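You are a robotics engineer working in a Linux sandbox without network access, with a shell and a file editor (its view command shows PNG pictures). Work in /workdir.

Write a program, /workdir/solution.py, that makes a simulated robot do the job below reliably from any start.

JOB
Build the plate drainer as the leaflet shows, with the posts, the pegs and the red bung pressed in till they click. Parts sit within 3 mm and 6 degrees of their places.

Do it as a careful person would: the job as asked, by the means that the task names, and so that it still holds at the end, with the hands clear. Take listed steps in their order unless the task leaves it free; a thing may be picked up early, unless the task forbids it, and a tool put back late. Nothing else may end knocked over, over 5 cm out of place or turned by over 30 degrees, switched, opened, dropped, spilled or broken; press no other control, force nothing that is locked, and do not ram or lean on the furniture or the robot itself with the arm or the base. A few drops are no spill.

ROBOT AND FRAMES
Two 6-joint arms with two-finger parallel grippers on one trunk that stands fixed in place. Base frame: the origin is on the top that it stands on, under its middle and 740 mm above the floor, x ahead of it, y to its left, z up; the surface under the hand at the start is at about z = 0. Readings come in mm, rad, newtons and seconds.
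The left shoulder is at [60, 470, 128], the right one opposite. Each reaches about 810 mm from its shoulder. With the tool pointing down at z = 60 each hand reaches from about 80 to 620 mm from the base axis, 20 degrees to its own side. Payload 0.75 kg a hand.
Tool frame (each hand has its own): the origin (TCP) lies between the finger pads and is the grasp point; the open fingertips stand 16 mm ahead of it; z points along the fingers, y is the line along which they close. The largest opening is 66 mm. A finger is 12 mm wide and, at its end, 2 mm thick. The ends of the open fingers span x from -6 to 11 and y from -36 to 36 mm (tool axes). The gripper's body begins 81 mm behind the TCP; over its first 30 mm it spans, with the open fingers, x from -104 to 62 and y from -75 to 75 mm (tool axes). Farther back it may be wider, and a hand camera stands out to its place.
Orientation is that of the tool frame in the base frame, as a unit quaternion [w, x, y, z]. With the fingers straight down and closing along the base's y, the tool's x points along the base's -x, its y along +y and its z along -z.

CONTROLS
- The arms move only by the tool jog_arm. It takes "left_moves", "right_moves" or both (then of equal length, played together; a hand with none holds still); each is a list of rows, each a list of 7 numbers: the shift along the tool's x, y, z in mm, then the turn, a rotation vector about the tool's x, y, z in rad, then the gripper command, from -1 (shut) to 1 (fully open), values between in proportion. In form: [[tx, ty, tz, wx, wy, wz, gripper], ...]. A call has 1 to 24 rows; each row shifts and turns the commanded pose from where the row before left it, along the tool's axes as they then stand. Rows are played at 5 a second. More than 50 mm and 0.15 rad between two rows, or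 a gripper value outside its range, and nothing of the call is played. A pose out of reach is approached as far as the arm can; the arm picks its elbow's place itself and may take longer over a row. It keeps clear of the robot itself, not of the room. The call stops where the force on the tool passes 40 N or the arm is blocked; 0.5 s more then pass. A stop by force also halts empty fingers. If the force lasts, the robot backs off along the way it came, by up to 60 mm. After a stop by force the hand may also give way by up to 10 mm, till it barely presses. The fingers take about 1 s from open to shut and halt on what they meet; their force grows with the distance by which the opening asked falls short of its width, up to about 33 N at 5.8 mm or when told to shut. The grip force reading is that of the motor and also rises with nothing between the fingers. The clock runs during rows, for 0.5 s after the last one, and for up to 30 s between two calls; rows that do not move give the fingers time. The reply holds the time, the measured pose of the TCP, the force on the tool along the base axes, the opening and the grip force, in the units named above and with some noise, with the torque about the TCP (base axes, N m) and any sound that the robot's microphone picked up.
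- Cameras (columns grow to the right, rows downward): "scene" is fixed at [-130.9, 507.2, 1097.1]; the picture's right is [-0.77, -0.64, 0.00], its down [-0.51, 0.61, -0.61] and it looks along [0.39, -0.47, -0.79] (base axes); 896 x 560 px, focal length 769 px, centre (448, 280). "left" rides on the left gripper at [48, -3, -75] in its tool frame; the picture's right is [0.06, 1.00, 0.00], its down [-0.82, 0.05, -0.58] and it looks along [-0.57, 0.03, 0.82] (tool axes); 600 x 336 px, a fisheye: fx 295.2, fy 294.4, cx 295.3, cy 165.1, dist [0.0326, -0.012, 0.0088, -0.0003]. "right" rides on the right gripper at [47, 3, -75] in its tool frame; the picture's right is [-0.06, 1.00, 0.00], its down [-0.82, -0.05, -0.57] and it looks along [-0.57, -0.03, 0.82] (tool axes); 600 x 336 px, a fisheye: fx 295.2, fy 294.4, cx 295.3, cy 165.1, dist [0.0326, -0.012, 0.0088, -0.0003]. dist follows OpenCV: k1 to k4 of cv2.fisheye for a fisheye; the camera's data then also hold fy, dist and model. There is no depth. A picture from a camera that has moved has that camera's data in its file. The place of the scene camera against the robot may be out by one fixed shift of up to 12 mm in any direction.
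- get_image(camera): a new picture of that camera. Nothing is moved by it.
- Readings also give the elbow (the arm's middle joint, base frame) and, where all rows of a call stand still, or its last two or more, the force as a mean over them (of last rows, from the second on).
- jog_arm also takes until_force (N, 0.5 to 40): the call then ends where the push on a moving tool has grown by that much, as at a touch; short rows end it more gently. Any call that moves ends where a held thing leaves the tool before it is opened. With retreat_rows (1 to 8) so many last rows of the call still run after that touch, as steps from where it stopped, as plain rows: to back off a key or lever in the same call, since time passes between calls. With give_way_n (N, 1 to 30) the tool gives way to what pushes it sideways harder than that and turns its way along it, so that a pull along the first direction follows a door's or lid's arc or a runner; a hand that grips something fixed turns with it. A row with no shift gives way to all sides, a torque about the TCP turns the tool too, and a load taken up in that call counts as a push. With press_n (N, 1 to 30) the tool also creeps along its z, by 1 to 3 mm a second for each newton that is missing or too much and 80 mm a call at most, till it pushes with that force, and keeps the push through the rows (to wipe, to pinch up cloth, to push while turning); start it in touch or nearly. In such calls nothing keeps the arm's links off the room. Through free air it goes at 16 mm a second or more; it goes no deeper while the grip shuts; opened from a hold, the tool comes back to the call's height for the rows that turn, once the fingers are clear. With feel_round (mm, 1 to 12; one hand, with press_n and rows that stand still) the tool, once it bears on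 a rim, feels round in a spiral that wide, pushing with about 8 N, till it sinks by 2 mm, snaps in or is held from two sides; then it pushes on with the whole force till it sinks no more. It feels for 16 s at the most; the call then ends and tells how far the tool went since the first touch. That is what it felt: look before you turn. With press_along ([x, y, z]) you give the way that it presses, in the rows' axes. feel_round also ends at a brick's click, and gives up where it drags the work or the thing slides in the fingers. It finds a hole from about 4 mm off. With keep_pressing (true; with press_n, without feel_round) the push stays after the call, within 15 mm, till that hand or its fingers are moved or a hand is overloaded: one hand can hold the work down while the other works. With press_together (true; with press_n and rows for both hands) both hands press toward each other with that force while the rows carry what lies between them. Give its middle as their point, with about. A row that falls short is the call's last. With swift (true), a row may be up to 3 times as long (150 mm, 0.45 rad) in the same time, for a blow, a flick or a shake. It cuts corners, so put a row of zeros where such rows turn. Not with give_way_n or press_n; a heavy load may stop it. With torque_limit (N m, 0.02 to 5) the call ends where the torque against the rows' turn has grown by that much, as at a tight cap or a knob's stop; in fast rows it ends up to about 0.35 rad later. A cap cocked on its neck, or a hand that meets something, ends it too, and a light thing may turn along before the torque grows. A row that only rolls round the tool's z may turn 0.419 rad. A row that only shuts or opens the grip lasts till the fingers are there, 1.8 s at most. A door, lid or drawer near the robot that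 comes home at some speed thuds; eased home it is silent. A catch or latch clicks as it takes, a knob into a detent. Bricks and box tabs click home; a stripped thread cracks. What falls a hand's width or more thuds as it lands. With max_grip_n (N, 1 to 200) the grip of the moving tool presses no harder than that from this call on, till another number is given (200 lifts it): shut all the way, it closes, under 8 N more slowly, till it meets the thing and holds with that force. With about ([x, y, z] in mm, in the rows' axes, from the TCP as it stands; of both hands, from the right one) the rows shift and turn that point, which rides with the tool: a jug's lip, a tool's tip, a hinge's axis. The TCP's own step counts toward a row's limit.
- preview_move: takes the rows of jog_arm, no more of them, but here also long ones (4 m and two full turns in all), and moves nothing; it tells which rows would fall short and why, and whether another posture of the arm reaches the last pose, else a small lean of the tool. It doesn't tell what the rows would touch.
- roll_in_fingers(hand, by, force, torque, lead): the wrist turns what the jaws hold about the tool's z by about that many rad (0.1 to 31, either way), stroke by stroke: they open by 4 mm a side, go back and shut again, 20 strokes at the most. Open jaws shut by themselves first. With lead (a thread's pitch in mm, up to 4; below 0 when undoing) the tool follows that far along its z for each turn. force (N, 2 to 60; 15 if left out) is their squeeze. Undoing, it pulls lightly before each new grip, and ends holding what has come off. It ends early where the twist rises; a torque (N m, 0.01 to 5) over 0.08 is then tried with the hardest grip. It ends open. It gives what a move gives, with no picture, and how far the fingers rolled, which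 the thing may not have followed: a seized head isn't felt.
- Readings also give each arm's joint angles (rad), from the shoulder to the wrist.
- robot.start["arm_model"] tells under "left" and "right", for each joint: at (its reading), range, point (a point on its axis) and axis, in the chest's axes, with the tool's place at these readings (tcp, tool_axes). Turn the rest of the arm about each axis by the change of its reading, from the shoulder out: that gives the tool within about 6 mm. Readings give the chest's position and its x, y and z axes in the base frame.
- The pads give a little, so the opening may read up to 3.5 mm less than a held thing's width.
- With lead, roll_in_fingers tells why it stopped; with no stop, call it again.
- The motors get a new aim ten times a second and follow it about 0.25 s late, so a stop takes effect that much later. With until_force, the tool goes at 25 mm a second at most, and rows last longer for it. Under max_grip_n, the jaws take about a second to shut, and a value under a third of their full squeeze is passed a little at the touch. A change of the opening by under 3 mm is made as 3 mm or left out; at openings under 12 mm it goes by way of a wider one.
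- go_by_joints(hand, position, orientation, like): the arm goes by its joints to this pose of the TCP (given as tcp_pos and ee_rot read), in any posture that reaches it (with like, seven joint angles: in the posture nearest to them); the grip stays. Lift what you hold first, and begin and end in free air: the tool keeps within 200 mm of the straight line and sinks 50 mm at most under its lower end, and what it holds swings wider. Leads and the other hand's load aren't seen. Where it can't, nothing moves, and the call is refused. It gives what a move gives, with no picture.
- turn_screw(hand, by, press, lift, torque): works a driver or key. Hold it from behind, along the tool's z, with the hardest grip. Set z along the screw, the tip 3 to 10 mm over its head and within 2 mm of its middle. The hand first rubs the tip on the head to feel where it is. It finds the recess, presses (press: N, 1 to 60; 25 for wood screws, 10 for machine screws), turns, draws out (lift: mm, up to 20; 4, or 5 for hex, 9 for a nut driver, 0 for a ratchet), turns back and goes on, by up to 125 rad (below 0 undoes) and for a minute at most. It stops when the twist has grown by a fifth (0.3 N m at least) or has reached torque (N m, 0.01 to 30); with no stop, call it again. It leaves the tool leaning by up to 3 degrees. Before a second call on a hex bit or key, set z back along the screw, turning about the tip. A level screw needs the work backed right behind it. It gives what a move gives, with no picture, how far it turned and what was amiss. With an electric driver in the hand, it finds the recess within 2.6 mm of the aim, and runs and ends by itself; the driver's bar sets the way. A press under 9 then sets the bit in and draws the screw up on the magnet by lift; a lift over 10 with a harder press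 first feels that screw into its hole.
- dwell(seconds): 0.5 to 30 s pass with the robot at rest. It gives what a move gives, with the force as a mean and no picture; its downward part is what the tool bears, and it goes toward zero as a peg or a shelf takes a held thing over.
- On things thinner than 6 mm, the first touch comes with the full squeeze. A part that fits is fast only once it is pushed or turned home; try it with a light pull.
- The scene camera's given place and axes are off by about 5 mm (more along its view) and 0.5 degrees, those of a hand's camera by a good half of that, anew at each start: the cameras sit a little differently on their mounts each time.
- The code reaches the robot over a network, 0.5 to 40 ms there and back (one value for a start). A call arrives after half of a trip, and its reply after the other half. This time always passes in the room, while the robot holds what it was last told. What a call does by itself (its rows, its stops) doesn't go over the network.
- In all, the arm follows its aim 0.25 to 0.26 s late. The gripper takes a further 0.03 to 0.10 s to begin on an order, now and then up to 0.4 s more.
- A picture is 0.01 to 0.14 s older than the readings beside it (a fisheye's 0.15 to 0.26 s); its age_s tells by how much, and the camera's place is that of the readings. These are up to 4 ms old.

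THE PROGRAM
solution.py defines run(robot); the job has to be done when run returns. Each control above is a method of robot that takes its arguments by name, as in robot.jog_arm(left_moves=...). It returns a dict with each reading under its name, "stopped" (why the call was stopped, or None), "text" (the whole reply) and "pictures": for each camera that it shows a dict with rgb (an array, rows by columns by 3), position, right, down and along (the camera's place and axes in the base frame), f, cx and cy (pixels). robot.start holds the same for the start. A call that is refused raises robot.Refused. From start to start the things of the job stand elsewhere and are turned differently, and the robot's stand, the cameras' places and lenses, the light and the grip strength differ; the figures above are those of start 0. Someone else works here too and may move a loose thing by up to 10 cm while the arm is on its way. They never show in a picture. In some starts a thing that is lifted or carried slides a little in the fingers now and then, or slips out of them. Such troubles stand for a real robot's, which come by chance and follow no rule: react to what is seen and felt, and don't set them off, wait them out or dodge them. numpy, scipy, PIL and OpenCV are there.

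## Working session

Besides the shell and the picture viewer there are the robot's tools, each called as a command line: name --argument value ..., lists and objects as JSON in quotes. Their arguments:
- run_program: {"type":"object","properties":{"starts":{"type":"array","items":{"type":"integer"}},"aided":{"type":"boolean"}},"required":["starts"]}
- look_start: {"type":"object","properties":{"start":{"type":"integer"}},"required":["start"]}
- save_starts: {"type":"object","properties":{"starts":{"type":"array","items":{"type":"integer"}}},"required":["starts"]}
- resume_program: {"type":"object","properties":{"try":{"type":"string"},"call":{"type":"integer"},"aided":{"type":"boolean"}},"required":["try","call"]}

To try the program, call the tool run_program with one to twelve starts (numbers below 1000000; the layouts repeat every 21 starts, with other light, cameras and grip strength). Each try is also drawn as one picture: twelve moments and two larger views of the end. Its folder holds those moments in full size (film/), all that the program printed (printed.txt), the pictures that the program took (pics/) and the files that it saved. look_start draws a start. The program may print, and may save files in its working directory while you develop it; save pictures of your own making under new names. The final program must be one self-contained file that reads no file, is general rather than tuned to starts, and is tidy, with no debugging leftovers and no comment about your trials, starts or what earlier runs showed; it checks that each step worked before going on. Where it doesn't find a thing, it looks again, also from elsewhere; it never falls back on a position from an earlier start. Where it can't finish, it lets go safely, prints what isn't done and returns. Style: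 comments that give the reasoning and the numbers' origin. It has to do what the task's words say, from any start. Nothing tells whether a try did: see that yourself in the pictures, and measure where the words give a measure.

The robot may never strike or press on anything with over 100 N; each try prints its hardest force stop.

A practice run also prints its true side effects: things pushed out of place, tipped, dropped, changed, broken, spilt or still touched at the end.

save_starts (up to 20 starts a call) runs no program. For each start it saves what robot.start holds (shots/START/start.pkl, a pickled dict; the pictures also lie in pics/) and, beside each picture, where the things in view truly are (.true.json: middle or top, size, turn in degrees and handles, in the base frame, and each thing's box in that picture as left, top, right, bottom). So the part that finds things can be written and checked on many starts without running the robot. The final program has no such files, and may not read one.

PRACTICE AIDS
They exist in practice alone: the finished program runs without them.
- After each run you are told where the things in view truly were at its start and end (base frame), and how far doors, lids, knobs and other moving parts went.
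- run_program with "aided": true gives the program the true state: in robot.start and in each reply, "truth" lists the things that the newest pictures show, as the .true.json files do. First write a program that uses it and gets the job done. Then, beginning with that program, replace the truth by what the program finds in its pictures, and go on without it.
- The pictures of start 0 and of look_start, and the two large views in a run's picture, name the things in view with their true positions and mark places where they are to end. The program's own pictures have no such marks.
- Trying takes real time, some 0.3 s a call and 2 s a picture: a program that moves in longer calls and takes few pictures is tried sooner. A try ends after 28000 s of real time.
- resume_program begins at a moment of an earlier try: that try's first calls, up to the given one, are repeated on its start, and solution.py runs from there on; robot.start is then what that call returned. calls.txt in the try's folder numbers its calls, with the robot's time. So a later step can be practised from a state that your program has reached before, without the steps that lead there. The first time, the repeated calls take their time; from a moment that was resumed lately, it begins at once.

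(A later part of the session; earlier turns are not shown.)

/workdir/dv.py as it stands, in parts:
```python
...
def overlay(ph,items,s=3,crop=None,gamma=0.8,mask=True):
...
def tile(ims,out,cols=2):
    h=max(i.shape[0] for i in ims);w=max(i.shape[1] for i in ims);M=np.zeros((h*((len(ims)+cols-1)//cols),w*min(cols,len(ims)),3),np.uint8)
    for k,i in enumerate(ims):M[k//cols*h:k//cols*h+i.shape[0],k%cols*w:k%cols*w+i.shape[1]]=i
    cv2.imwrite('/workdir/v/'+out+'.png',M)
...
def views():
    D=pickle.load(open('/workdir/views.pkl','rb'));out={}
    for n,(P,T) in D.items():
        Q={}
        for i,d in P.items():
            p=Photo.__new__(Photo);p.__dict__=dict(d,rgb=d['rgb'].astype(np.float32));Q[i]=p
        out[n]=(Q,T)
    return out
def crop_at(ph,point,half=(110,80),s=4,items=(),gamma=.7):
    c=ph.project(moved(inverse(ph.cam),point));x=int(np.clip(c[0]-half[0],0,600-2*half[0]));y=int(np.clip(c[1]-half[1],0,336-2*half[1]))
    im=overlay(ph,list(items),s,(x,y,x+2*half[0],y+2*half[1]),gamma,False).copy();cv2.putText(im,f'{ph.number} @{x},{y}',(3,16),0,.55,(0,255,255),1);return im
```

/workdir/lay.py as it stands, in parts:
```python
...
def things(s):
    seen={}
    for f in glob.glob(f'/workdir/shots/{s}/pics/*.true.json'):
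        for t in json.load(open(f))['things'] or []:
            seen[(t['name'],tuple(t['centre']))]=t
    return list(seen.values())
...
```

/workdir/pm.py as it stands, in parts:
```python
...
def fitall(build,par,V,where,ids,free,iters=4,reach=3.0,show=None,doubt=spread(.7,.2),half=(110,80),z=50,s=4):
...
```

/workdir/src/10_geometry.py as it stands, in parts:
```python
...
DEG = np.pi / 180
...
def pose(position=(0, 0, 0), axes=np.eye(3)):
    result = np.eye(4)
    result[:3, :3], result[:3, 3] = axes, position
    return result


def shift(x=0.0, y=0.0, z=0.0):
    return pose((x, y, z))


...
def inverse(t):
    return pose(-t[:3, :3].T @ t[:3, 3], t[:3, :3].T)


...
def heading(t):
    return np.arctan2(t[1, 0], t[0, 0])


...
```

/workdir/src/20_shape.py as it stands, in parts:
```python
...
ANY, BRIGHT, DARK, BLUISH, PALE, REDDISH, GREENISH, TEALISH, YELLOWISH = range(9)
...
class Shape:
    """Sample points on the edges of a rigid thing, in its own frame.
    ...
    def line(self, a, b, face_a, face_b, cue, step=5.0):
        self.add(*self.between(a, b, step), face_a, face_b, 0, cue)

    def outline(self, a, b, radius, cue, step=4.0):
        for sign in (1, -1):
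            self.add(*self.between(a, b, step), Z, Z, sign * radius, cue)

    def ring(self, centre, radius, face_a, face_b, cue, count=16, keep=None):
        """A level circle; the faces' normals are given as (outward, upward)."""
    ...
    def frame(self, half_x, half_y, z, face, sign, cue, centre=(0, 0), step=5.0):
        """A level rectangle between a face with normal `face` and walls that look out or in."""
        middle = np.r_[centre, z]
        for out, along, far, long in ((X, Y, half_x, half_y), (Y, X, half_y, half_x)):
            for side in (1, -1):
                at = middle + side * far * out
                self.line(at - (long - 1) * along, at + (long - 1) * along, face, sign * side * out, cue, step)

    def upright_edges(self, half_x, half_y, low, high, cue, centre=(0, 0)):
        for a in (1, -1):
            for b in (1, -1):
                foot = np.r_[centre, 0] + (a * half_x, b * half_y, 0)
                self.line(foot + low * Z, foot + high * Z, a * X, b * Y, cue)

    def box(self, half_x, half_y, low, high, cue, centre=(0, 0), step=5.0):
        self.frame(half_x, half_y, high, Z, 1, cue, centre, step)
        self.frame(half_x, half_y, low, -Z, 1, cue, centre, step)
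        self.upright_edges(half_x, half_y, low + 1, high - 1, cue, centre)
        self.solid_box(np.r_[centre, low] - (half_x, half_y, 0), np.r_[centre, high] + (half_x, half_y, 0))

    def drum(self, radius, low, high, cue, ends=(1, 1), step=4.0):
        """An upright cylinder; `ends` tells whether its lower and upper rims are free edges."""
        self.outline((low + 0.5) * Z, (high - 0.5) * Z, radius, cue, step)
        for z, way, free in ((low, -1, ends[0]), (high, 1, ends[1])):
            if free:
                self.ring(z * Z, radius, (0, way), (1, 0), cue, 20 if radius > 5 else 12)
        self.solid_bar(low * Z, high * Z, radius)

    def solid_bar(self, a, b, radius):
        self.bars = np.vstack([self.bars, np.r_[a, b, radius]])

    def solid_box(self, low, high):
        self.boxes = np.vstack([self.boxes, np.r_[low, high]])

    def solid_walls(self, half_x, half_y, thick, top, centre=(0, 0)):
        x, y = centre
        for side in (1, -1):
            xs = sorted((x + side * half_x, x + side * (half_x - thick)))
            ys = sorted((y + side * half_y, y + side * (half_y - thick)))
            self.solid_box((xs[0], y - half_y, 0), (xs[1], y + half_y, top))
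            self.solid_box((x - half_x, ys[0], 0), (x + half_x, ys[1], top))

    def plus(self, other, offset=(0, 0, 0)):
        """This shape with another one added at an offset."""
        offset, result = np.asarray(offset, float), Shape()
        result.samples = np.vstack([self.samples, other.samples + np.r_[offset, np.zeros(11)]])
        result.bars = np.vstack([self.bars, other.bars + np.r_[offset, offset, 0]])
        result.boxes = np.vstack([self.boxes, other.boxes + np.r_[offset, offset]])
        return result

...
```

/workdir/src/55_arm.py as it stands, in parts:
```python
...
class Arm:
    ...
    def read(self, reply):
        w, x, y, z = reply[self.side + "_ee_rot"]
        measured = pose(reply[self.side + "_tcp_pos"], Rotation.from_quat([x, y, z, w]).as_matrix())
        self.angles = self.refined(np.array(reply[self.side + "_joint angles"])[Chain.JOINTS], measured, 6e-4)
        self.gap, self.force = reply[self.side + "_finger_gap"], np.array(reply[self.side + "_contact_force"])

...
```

View /workdir/start0/pics/000_scene.png

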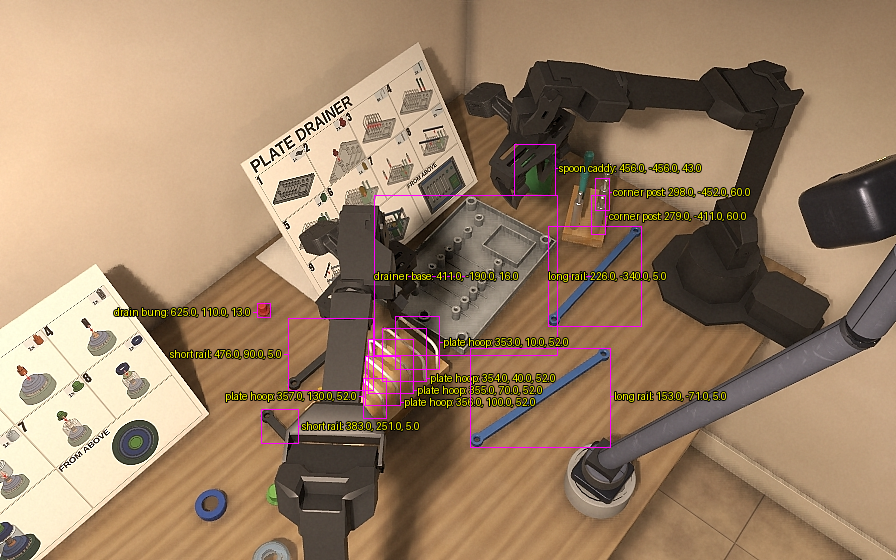

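```bash
cd /workdir && python3 -c "
from dv import *
V=views()
P,T=V[0]
print({k:[ (t[:2,3].round(), round(heading(t)/DEG)) for t in v] for k,v in T.items()})
for n in V: print(n,sorted(V[n][0]))
tile([overlay(P[i],[],1.5,mask=False) for i in (65,67,69,71,73) if i in P]+[overlay(P[88],[],1.5,mask=False)],'a',2)
import lay
for t in lay.things(0):print(t)
"
```

```text
{'drainer base': [(array([ 409., -188.]), -85)], 'plate hoop': [(array([350., 161.]), -91), (array([350., 131.]), -91), (array([349., 101.]), -91), (array([349.,  71.]), -91), (array([348.,  41.]), -91), (array([348.,  11.]), -91)], 'spoon caddy': [(array([ 459., -453.]), -55)], 'caddy divider': [(array([351., 191.]), -1)], 'long rail': [(array([149., -73.]), 77), (array([ 227., -341.]), -89)], 'short rail': [(array([374., 253.]), -5), (array([469.,  93.]), -90)], 'drain bung': [(array([618., 116.]), -158)], 'corner post': [(array([ 281., -411.]), -64), (array([ 301., -452.]), -64)]}
0 [3, 5, 7, 9, 11, 14, 16, 18, 20, 22, 24, 26, 28, 30, 32, 34, 36, 38, 40, 42, 44, 46, 48, 50, 52, 55, 57, 59, 61, 63, 65, 69, 71, 73, 76, 78, 80, 82, 84, 86, 88, 90]
1 [3, 5, 7, 9, 11, 14, 16, 18, 20, 22, 24, 26, 28, 30, 32, 34, 36, 38, 40, 42, 44, 46, 48, 50, 52, 54, 57, 59, 61, 63, 65, 67, 71, 74, 76, 79, 81, 83, 88, 90]
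14 [3, 5, 7, 9, 11, 14, 16, 18, 20, 22, 24, 26, 28, 30, 32, 34, 36, 38, 40, 42, 44, 46, 48, 50, 52, 54, 56, 59, 61, 63, 65, 67, 69, 73, 75, 77, 80, 82, 84, 86, 92]
{'name': 'drainer base', 'centre': [411.0, -190.0, 16.0], 'size': [300.0, 200.0, 32.0], 'yaw': -86.0, 'tilt': 0, 'foot_top_z': [0.0, 32.0], 'box': [-49, 1, 170, 187]}
{'name': 'plate hoop', 'centre': [358.0, 160.0, 52.0], 'size': [5.0, 96.0, 95.0], 'yaw': -92.0, 'tilt': 0, 'foot_top_z': [4.0, 99.0], 'box': [341, 14, 392, 138]}
{'name': 'plate hoop', 'centre': [357.0, 130.0, 52.0], 'size': [5.0, 96.0, 95.0], 'yaw': -92.0, 'tilt': 0, 'foot_top_z': [4.0, 99.0], 'box': [313, 10, 346, 137]}
{'name': 'plate hoop', 'centre': [356.0, 100.0, 52.0], 'size': [5.0, 96.0, 95.0], 'yaw': -92.0, 'tilt': 0, 'foot_top_z': [4.0, 99.0], 'box': [282, 7, 299, 134]}
{'name': 'plate hoop', 'centre': [355.0, 70.0, 52.0], 'size': [5.0, 96.0, 95.0], 'yaw': -92.0, 'tilt': 0, 'foot_top_z': [4.0, 99.0], 'box': [241, 6, 259, 133]}
{'name': 'plate hoop', 'centre': [354.0, 40.0, 52.0], 'size': [5.0, 96.0, 95.0], 'yaw': -92.0, 'tilt': 0, 'foot_top_z': [4.0, 99.0], 'box': [193, 5, 230, 132]}
{'name': 'plate hoop', 'centre': [353.0, 10.0, 52.0], 'size': [5.0, 96.0, 95.0], 'yaw': -92.0, 'tilt': 0, 'foot_top_z': [4.0, 99.0], 'box': [149, 5, 201, 113]}
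{'name': 'spoon caddy', 'centre': [456.0, -456.0, 43.0], 'size': [58.0, 72.0, 85.0], 'yaw': -56.0, 'tilt': 0, 'foot_top_z': [0.0, 85.0], 'box': [-52, 121, -20, 198]}
{'name': 'caddy divider', 'centre': [359.0, 190.0, 81.0], 'size': [51.0, 4.0, 98.0], 'yaw': -2.0, 'tilt': 0, 'foot_top_z': [32.0, 130.0], 'box': [382, 45, 443, 126]}
{'name': 'long rail', 'centre': [153.0, -71.0, 5.0], 'size': [288.0, 20.0, 10.0], 'yaw': 76.0, 'tilt': 0, 'foot_top_z': [0.0, 10.0], 'box': [-12, -182, 268, -29]}
{'name': 'short rail', 'centre': [383.0, 251.0, 5.0], 'size': [188.0, 20.0, 10.0], 'yaw': -6.0, 'tilt': 0, 'foot_top_z': [0.0, 10.0], 'box': [419, 1, 466, 81]}
{'name': 'long rail', 'centre': [226.0, -340.0, 5.0], 'size': [288.0, 20.0, 10.0], 'yaw': -90.0, 'tilt': 0, 'foot_top_z': [0.0, 10.0], 'box': [-29, -48, 33, 2]}
{'name': 'short rail', 'centre': [476.0, 90.0, 5.0], 'size': [188.0, 20.0, 10.0], 'yaw': -91.0, 'tilt': 0, 'foot_top_z': [0.0, 10.0], 'box': [195, 150, 359, 173]}
{'name': 'drain bung', 'centre': [625.0, 110.0, 13.0], 'size': [22.0, 22.0, 25.0], 'yaw': -159.0, 'tilt': 0, 'foot_top_z': [0.0, 25.0], 'box': [282, 245, 299, 263]}
{'name': 'corner post', 'centre': [279.0, -411.0, 60.0], 'size': [16.0, 16.0, 110.0], 'yaw': -65.0, 'tilt': 0, 'foot_top_z': [5.0, 115.0]}
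{'name': 'corner post', 'centre': [298.0, -452.0, 60.0], 'size': [16.0, 16.0, 110.0], 'yaw': -65.0, 'tilt': 0, 'foot_top_z': [5.0, 115.0]}
```

View /workdir/v/a.png

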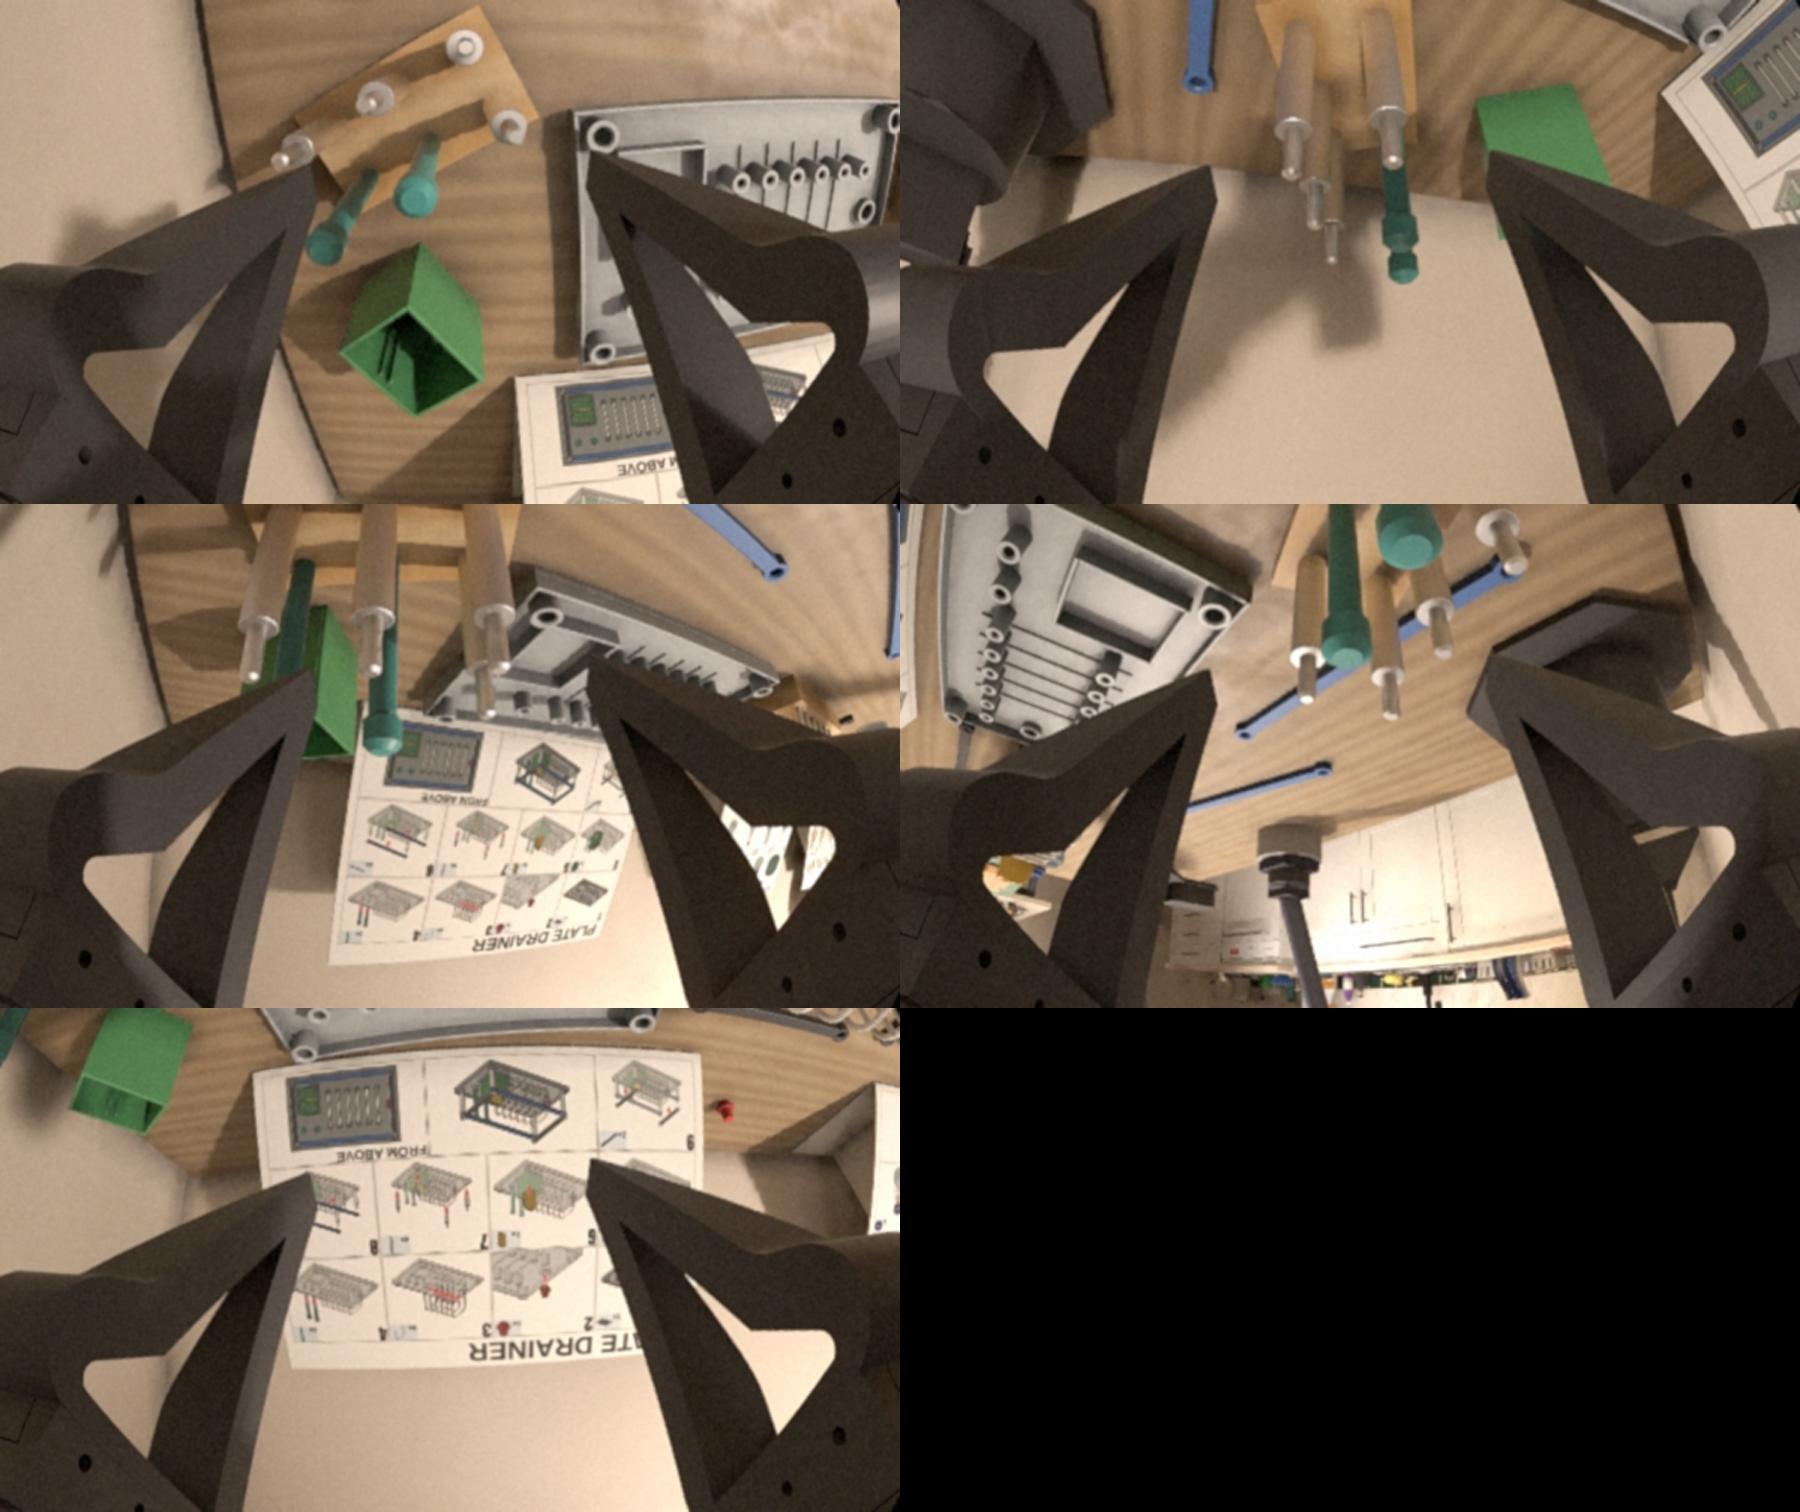

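```bash
cd /workdir && cat >> pm.py <<'EOF'
def post(p):
    s=Shape();s.drum(p['ps'],0,p['p1'],ANY,(1,0),4.1);s.drum(p['pr'],p['p1'],p['p2'],ANY,(1,1),4.1);s.drum(p['pp'],p['p2'],p['p3'],ANY,(0,1),3.1);return s
def peg(p):
    s=Shape();s.drum(p['gs'],0,p['g1'],TEALISH,(1,0),4.1);s.drum(p['gr'],p['g1'],p['g2'],TEALISH,(1,0),4.1);s.drum(p['gh'],p['g2'],p['g3'],TEALISH,(1,1),3.1)
    s.ring(p['g4']*Z,p['gt'],(0,1),(1,1),TEALISH,12);return s
def block(p):
    s=Shape();s.box(p['bx'],p['by'],0,p['bz'],ANY,(0,0),7.1)
    for x,y in((-1,-1),(0,-1),(1,-1),(-1,1)):s=s.plus(post(p),(x*p['px'],y*p['py'],5))
    for x,y in((0,1),(1,1)):s=s.plus(peg(p),(x*p['px'],y*p['py'],5))
    return s
PB=dict(ps=6,p1=20,pr=8,p2=86,pp=4,p3=110,gs=4,g1=18,gr=6,g2=112,gh=8,g3=124,g4=128,gt=5,bx=68,by=42,bz=24,px=45,py=22.5)
EOF
python3 -c "
from pm import *
V=views()
for n in V:print(n,[(t[:2,3].round(), round(heading(t)/DEG)) for t in V[n][1]['corner post']])
def where(n,T):
    t=T['corner post'];return pose(t[0][:3,3],t[0][:3,:3])@shift(45,22.5,0)
P,T=V[0];W=where(0,T);sh=block(PB)
tile([crop_at(P[i],W[:3,3]+(0,0,60),(140,105),3,[(sh,inverse(P[i].cam)@W)]) for i in (65,69,71,73)],'a',2)
"
```

```text
0 [(array([ 281., -411.]), -64), (array([ 301., -452.]), -64)]
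1 [(array([ 213., -451.]), -56), (array([ 238., -489.]), -56)]
14 [(array([ 356., -427.]), -128), (array([ 329., -462.]), -128)]
```

View /workdir/v/a.png

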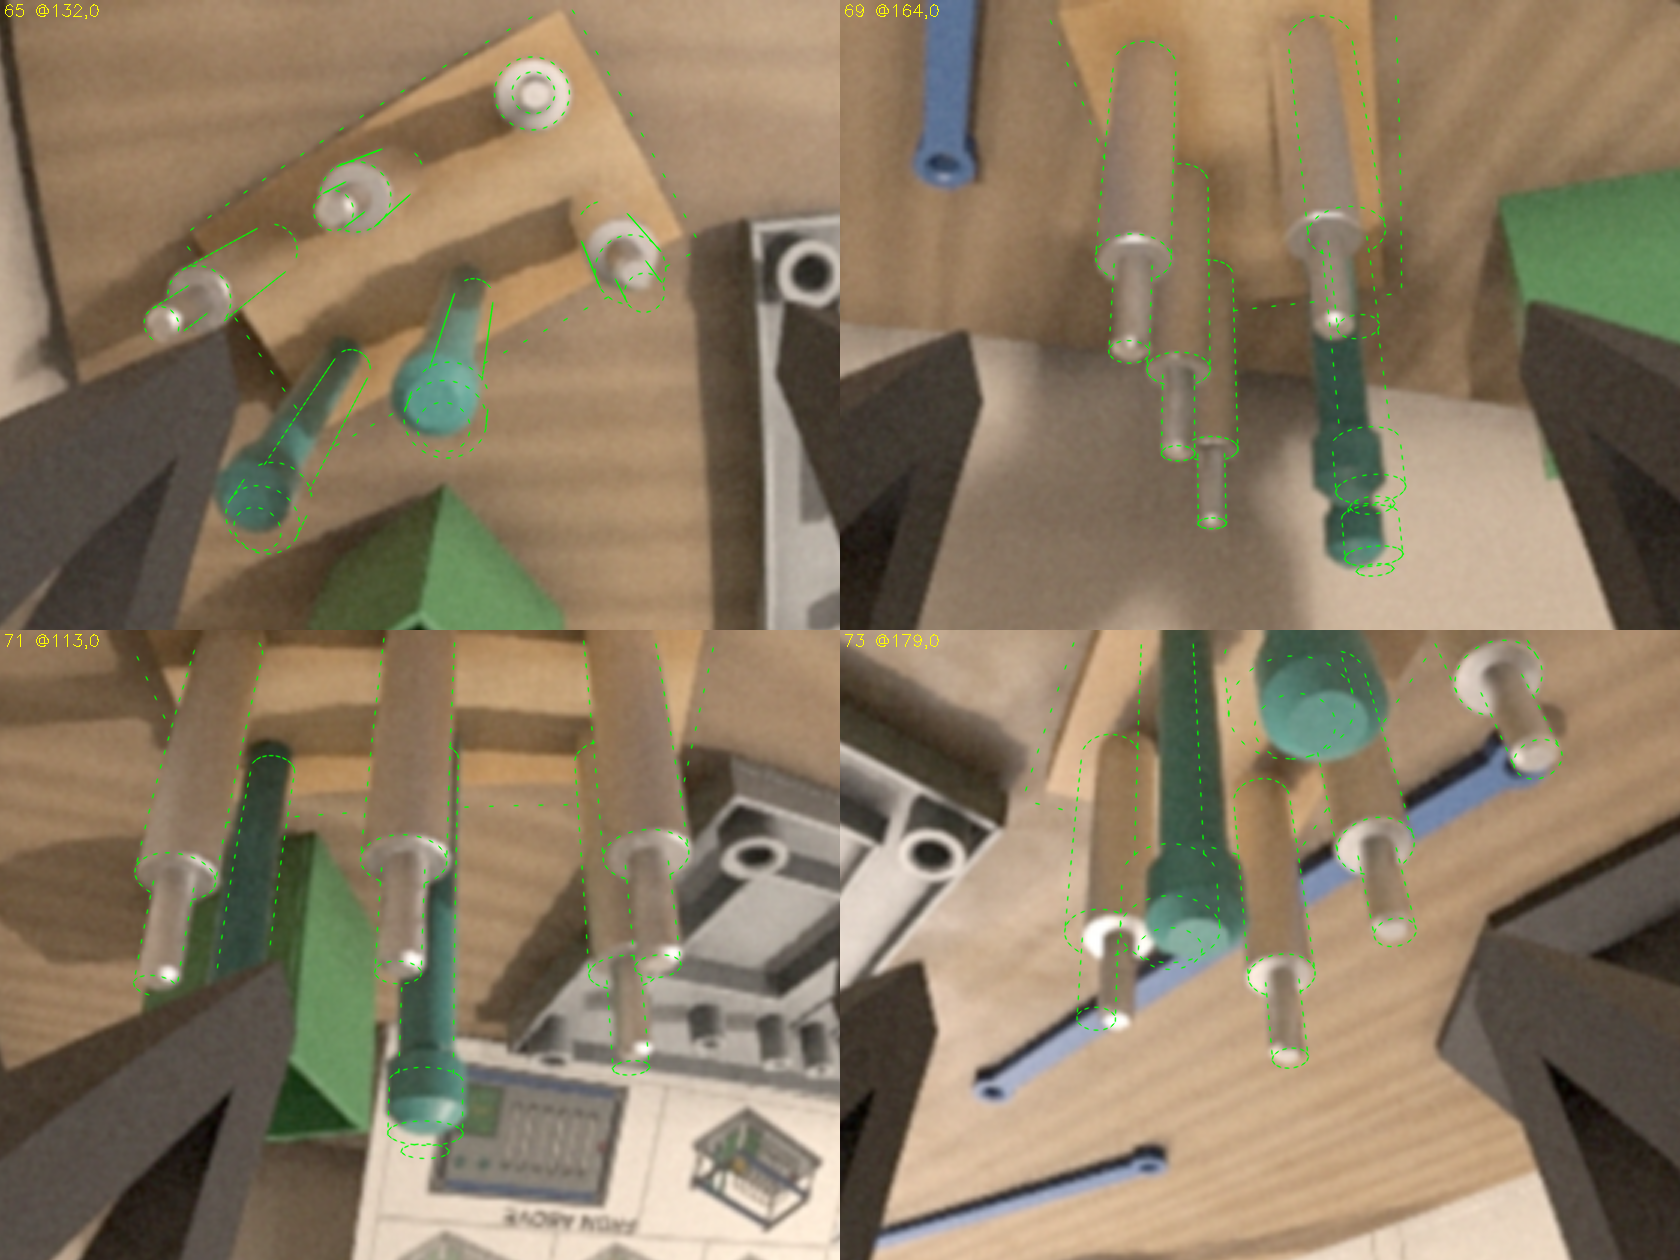

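```bash
cd /workdir && python3 -c "
from pm import *
V=views()
def where(n,T):
    t=T['corner post'];return pose(t[0][:3,3],t[0][:3,:3])@shift(45,20,0)
PB.update(py=20,by=36,bx=65,g3=122,g4=126)
ids={0:(65,69,71,73),1:(67,71,74),14:(67,69,73,75)}
par,vs=fitall(block,PB,V,where,ids,'pr p2 pp p3 gr g2 gh g3 g4 gt bx by bz px py'.split(),show=[(0,65),(0,69),(1,67),(1,71),(14,67),(14,69)],half=(140,85),s=3,z=60)
"
```

```text
support 0.76 rms 0.49 pr=7.93(0.02) p2=87.73(0.15) pp=3.86(0.03) p3=109.91(0.15) gr=6.07(0.03) g2=112.18(0.18) gh=8.42(0.04) g3=122.71(0.15) g4=126.28(0.16) gt=5.03(0.06) bx=64.93(0.13) by=37.86(0.09) bz=23.29(0.23) px=44.86(0.06) py=19.94(0.03)
support 0.71 rms 0.40 pr=7.95(0.02) p2=87.57(0.16) pp=3.90(0.03) p3=109.74(0.16) gr=6.07(0.04) g2=112.10(0.19) gh=8.42(0.04) g3=122.54(0.16) g4=126.08(0.17) gt=4.97(0.06) bx=64.98(0.13) by=37.91(0.09) bz=23.10(0.24) px=44.87(0.06) py=19.95(0.03)
```

View /workdir/v/a.png

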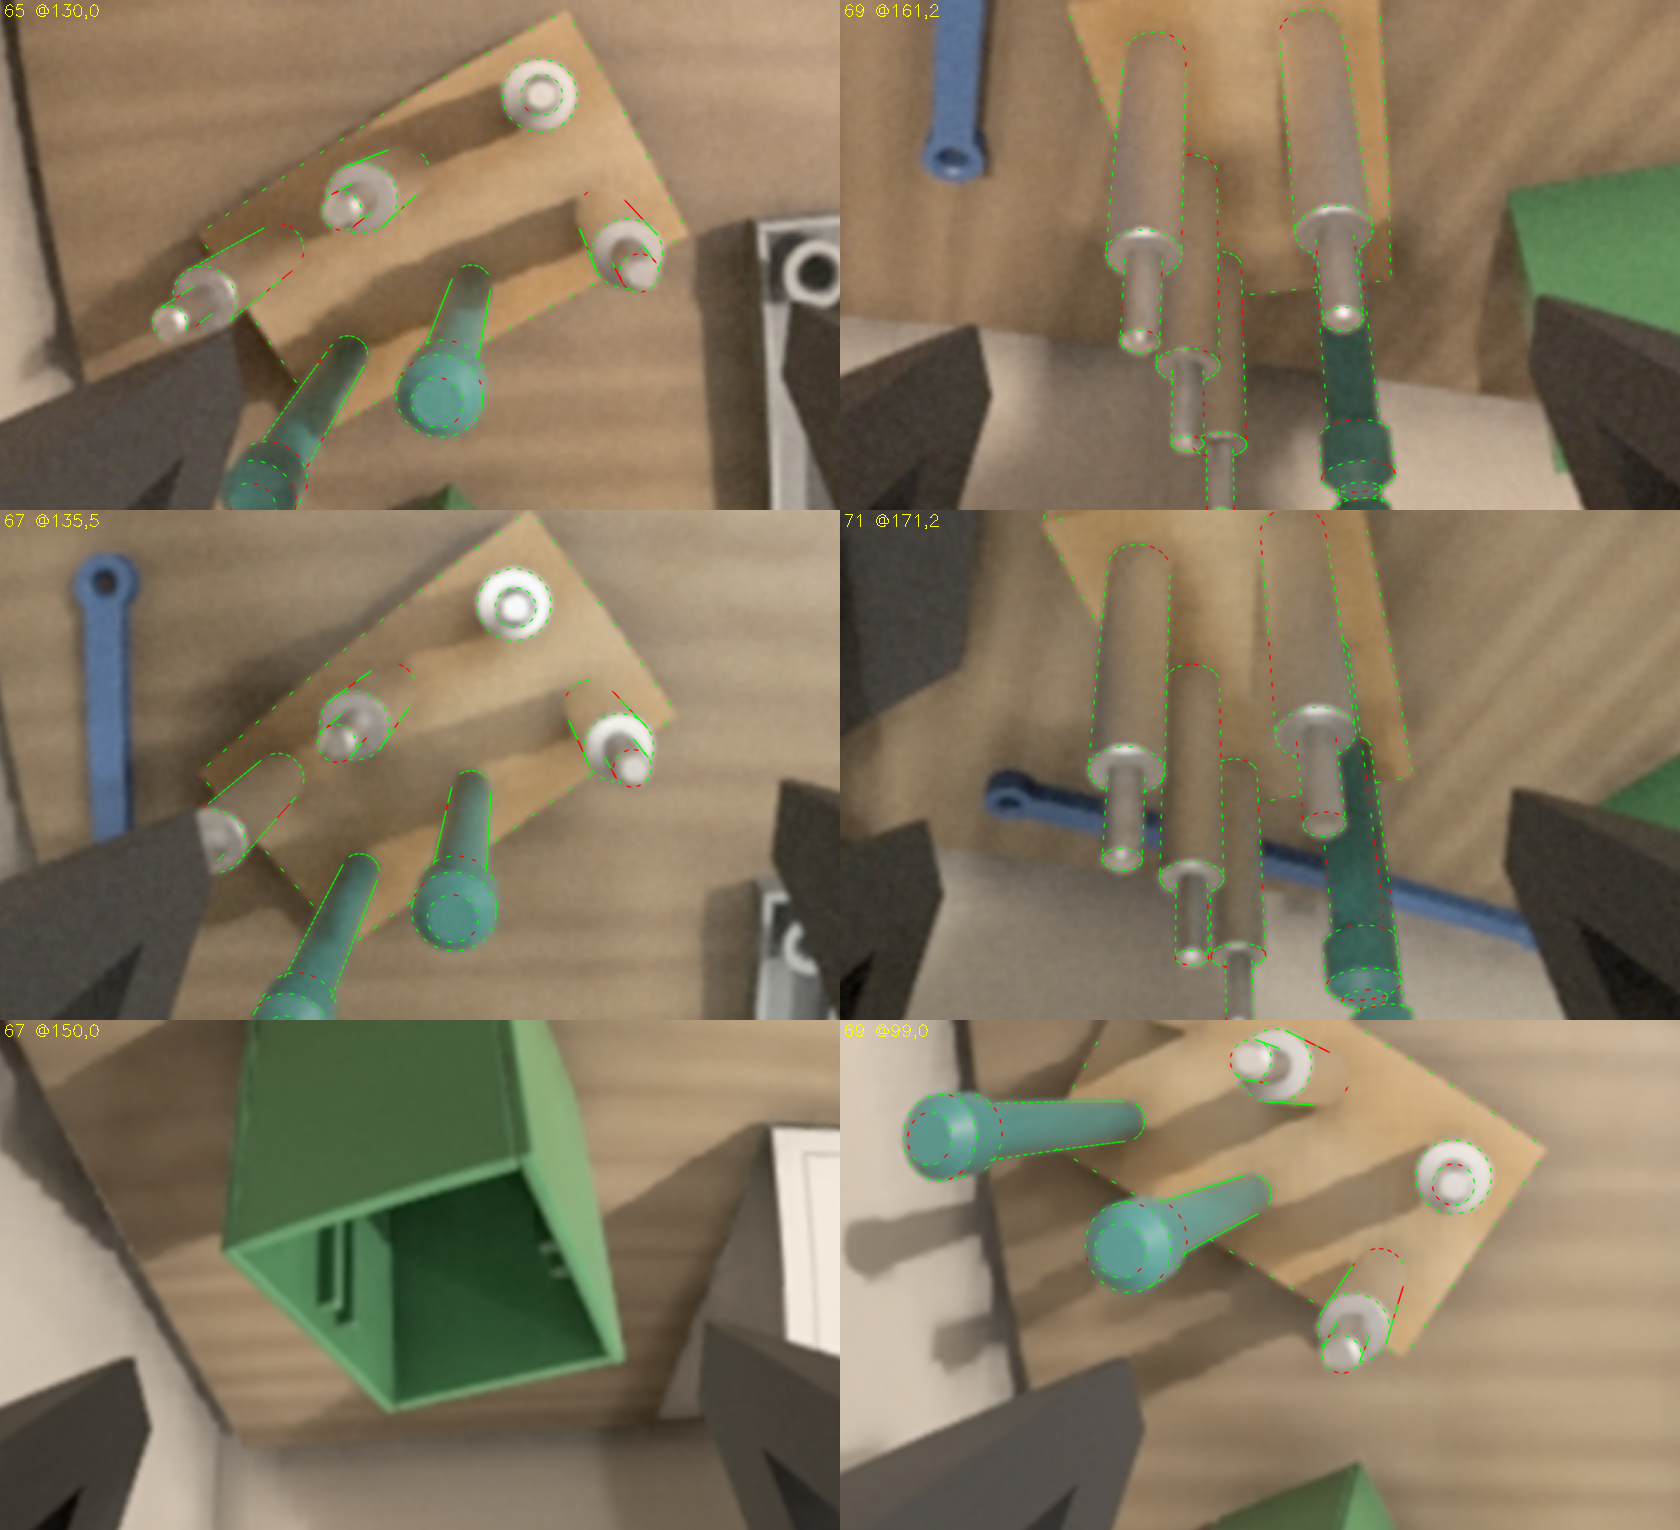

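```bash
cd /workdir && cat >> pm.py <<'EOF'
def caddy(p):
    s=Shape();x,y,h,w=p['cx'],p['cy'],p['ch'],p['cw']
    s.frame(x,y,h,Z,1,GREENISH,step=4.1);s.frame(x-w,y-w,h,Z,-1,BRIGHT,step=4.1);s.frame(x,y,0,-Z,1,GREENISH,step=4.1);s.upright_edges(x,y,1,h-1,GREENISH)
    s.solid_walls(x,y,w,h)
    for a in(1,-1):
        for b in(1,-1):
            c=(a*(x-w-p['gd']/2),b*p['gy']);s.box(p['gd']/2,p['gw'],10,p['gz'],BRIGHT,c,1.3)
    return s
PC=dict(cx=29,cy=36,ch=85,cw=2.5,gd=3,gy=4,gw=1,gz=70)
def bung(p):
    s=Shape();s.drum(p['br'],0,p['b1'],REDDISH,(1,0),2.1);s.drum(p['bf'],p['b1'],p['b2'],REDDISH,(1,1),2.1);s.drum(p['bk'],p['b2'],p['b3'],REDDISH,(0,1),2.1);return s
PG=dict(br=7,b1=11,bf=11,b2=14,bk=6.5,b3=25)
def rail(p,half=134,cue=BLUISH):
    s=Shape();w,h=p['rw'],p['rh'];e=half-np.sqrt(p['re']**2-w*w)
    for b in(1,-1):
        for z,f in((p['r1'],Z),(p['r0'],-Z)):s.line((-e,b*w,z),(e,b*w,z),f,b*Y,cue,5.1)
        for z,f in((h,1),(0,-1)):s.ring((b*half,0,z),p['re'],(0,f),(1,0),cue,24,lambda o:o[:,0]*b>-0.7)
        s.ring((b*half,0,h),p['rc'],(0,1),(-1,1),cue,16)
        s.ring((b*half,0,h-p['rd']),p['rb'],(-1,1),(-1,0),cue,16)
        s.outline((b*half,0,1),(b*half,0,h-1),p['re'],cue,3.1);s.solid_bar((b*half,0,0),(b*half,0,h),p['re'])
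    s.solid_box((-e,-w,p['r0']),(e,w,p['r1']))
    return s
PR=dict(rw=7,rh=10,r0=0,r1=10,re=10,rc=6,rb=4.7,rd=1.3)
EOF
python3 -c "
from pm import *
V=views()
def where(n,T):return T['spoon caddy'][0]
ids={0:(55,57,59,61,63),1:(57,59,61,63,65),14:(59,61,63,65,67)}
par,vs=fitall(caddy,PC,V,where,ids,'cx cy ch cw'.split())
sh=caddy(par)
tile([crop_at(v['ph'],v['W'][:3,3]+(0,0,70),(85,65),5,[],0.55) for v in vs if (v['n'],v['ph'].number) in [(0,55),(0,61),(1,57),(1,63),(14,59),(14,65)]],'a',2)
tile([crop_at(v['ph'],v['W'][:3,3]+(0,0,70),(85,65),5,[(sh,v['place'],v.get('on'))],0.55) for v in vs if (v['n'],v['ph'].number) in [(0,55),(0,61),(1,57),(1,63),(14,59),(14,65)]],'b',2)
"
```

```text
support 0.76 rms 0.54 cx=28.74(0.05) cy=35.76(0.06) ch=84.37(0.20) cw=2.64(0.03)
support 0.70 rms 0.43 cx=28.76(0.05) cy=35.77(0.06) ch=84.37(0.21) cw=2.64(0.03)
```

View /workdir/v/b.png

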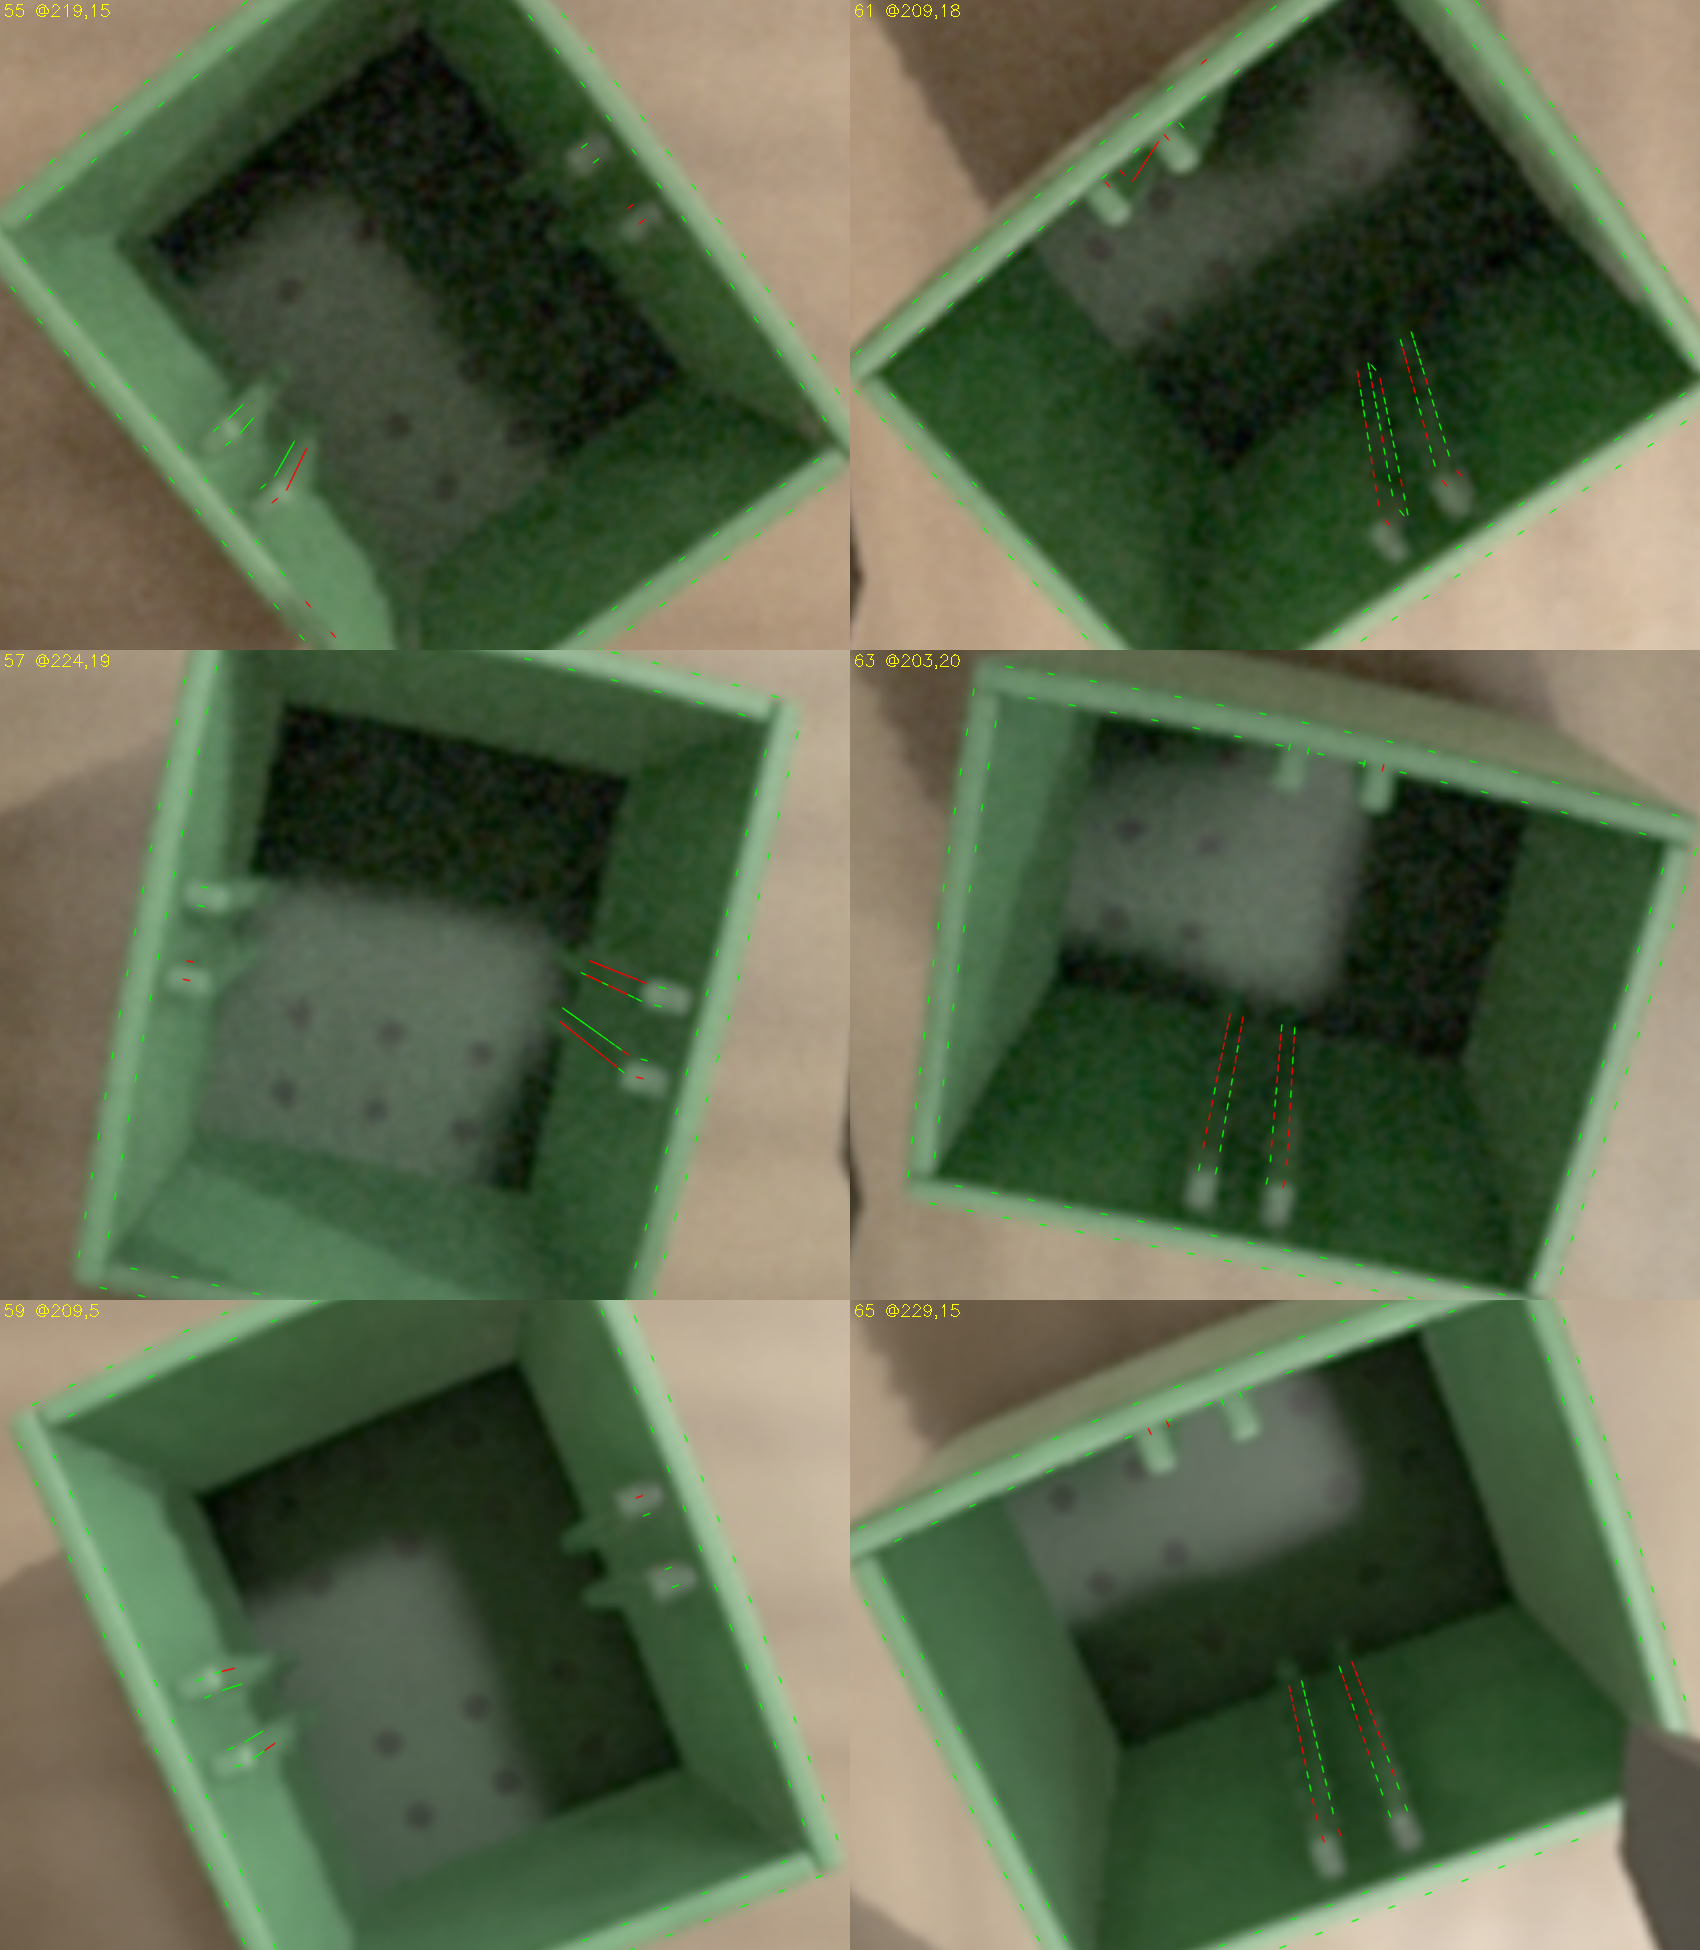

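```bash
cd /workdir && python3 - <<'EOF'
import re
s=open('pm.py').read()
s=s.replace("s.box(p['gd']/2,p['gw'],10,p['gz'],BRIGHT,c,1.3)","o=np.r_[c,p['gz']];[s.line(o+k*p['gw']*Y-X,o+k*p['gw']*Y+X,Z,k*Y,BRIGHT,.7) for k in(1,-1)];s.line(o-a*p['gd']/2*X-.5*Y,o-a*p['gd']/2*X+.5*Y,Z,-a*X,BRIGHT,.3)")
open('pm.py','w').write(s)
EOF
python3 -c "
from pm import *
V=views()
def where(n,T):return T['spoon caddy'][0]
ids={0:(55,57,59,61,63),1:(57,59,61,63,65),14:(59,61,63,65,67)}
PC.update(gz=74,gd=4,gy=4.6,gw=1.2)
par,vs=fitall(caddy,PC,V,where,ids,'cx cy ch cw gz gd gy gw'.split())
def where(n,T):return T['drain bung'][0]
ids={0:(42,44),1:(42,44,46),14:(42,44,46)}
par,vs=fitall(bung,PG,V,where,ids,'br b1 bf b2 bk b3'.split(),show=[(0,42),(0,44),(1,42),(1,46),(14,44),(14,46)],half=(50,35),s=7,z=12)
"
```

```text
support 0.80 rms 0.47 cx=28.77(0.06) cy=35.77(0.07) ch=84.37(0.26) cw=2.64(0.03) gz=74.47(0.30) gd=4.29(0.08) gy=4.43(0.04) gw=1.20(0.04)
support 0.75 rms 0.39 cx=28.78(0.06) cy=35.78(0.07) ch=84.37(0.26) cw=2.64(0.03) gz=74.87(0.31) gd=4.39(0.09) gy=4.43(0.05) gw=1.19(0.05)
support 0.53 rms 0.74 br=6.68(0.13) b1=10.37(0.21) bf=10.44(0.08) b2=12.05(0.23) bk=6.32(0.05) b3=24.86(0.18)
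support 0.50 rms 0.49 br=6.81(0.14) b1=10.50(0.22) bf=10.60(0.07) b2=11.46(0.25) bk=6.38(0.05) b3=24.90(0.19)
```

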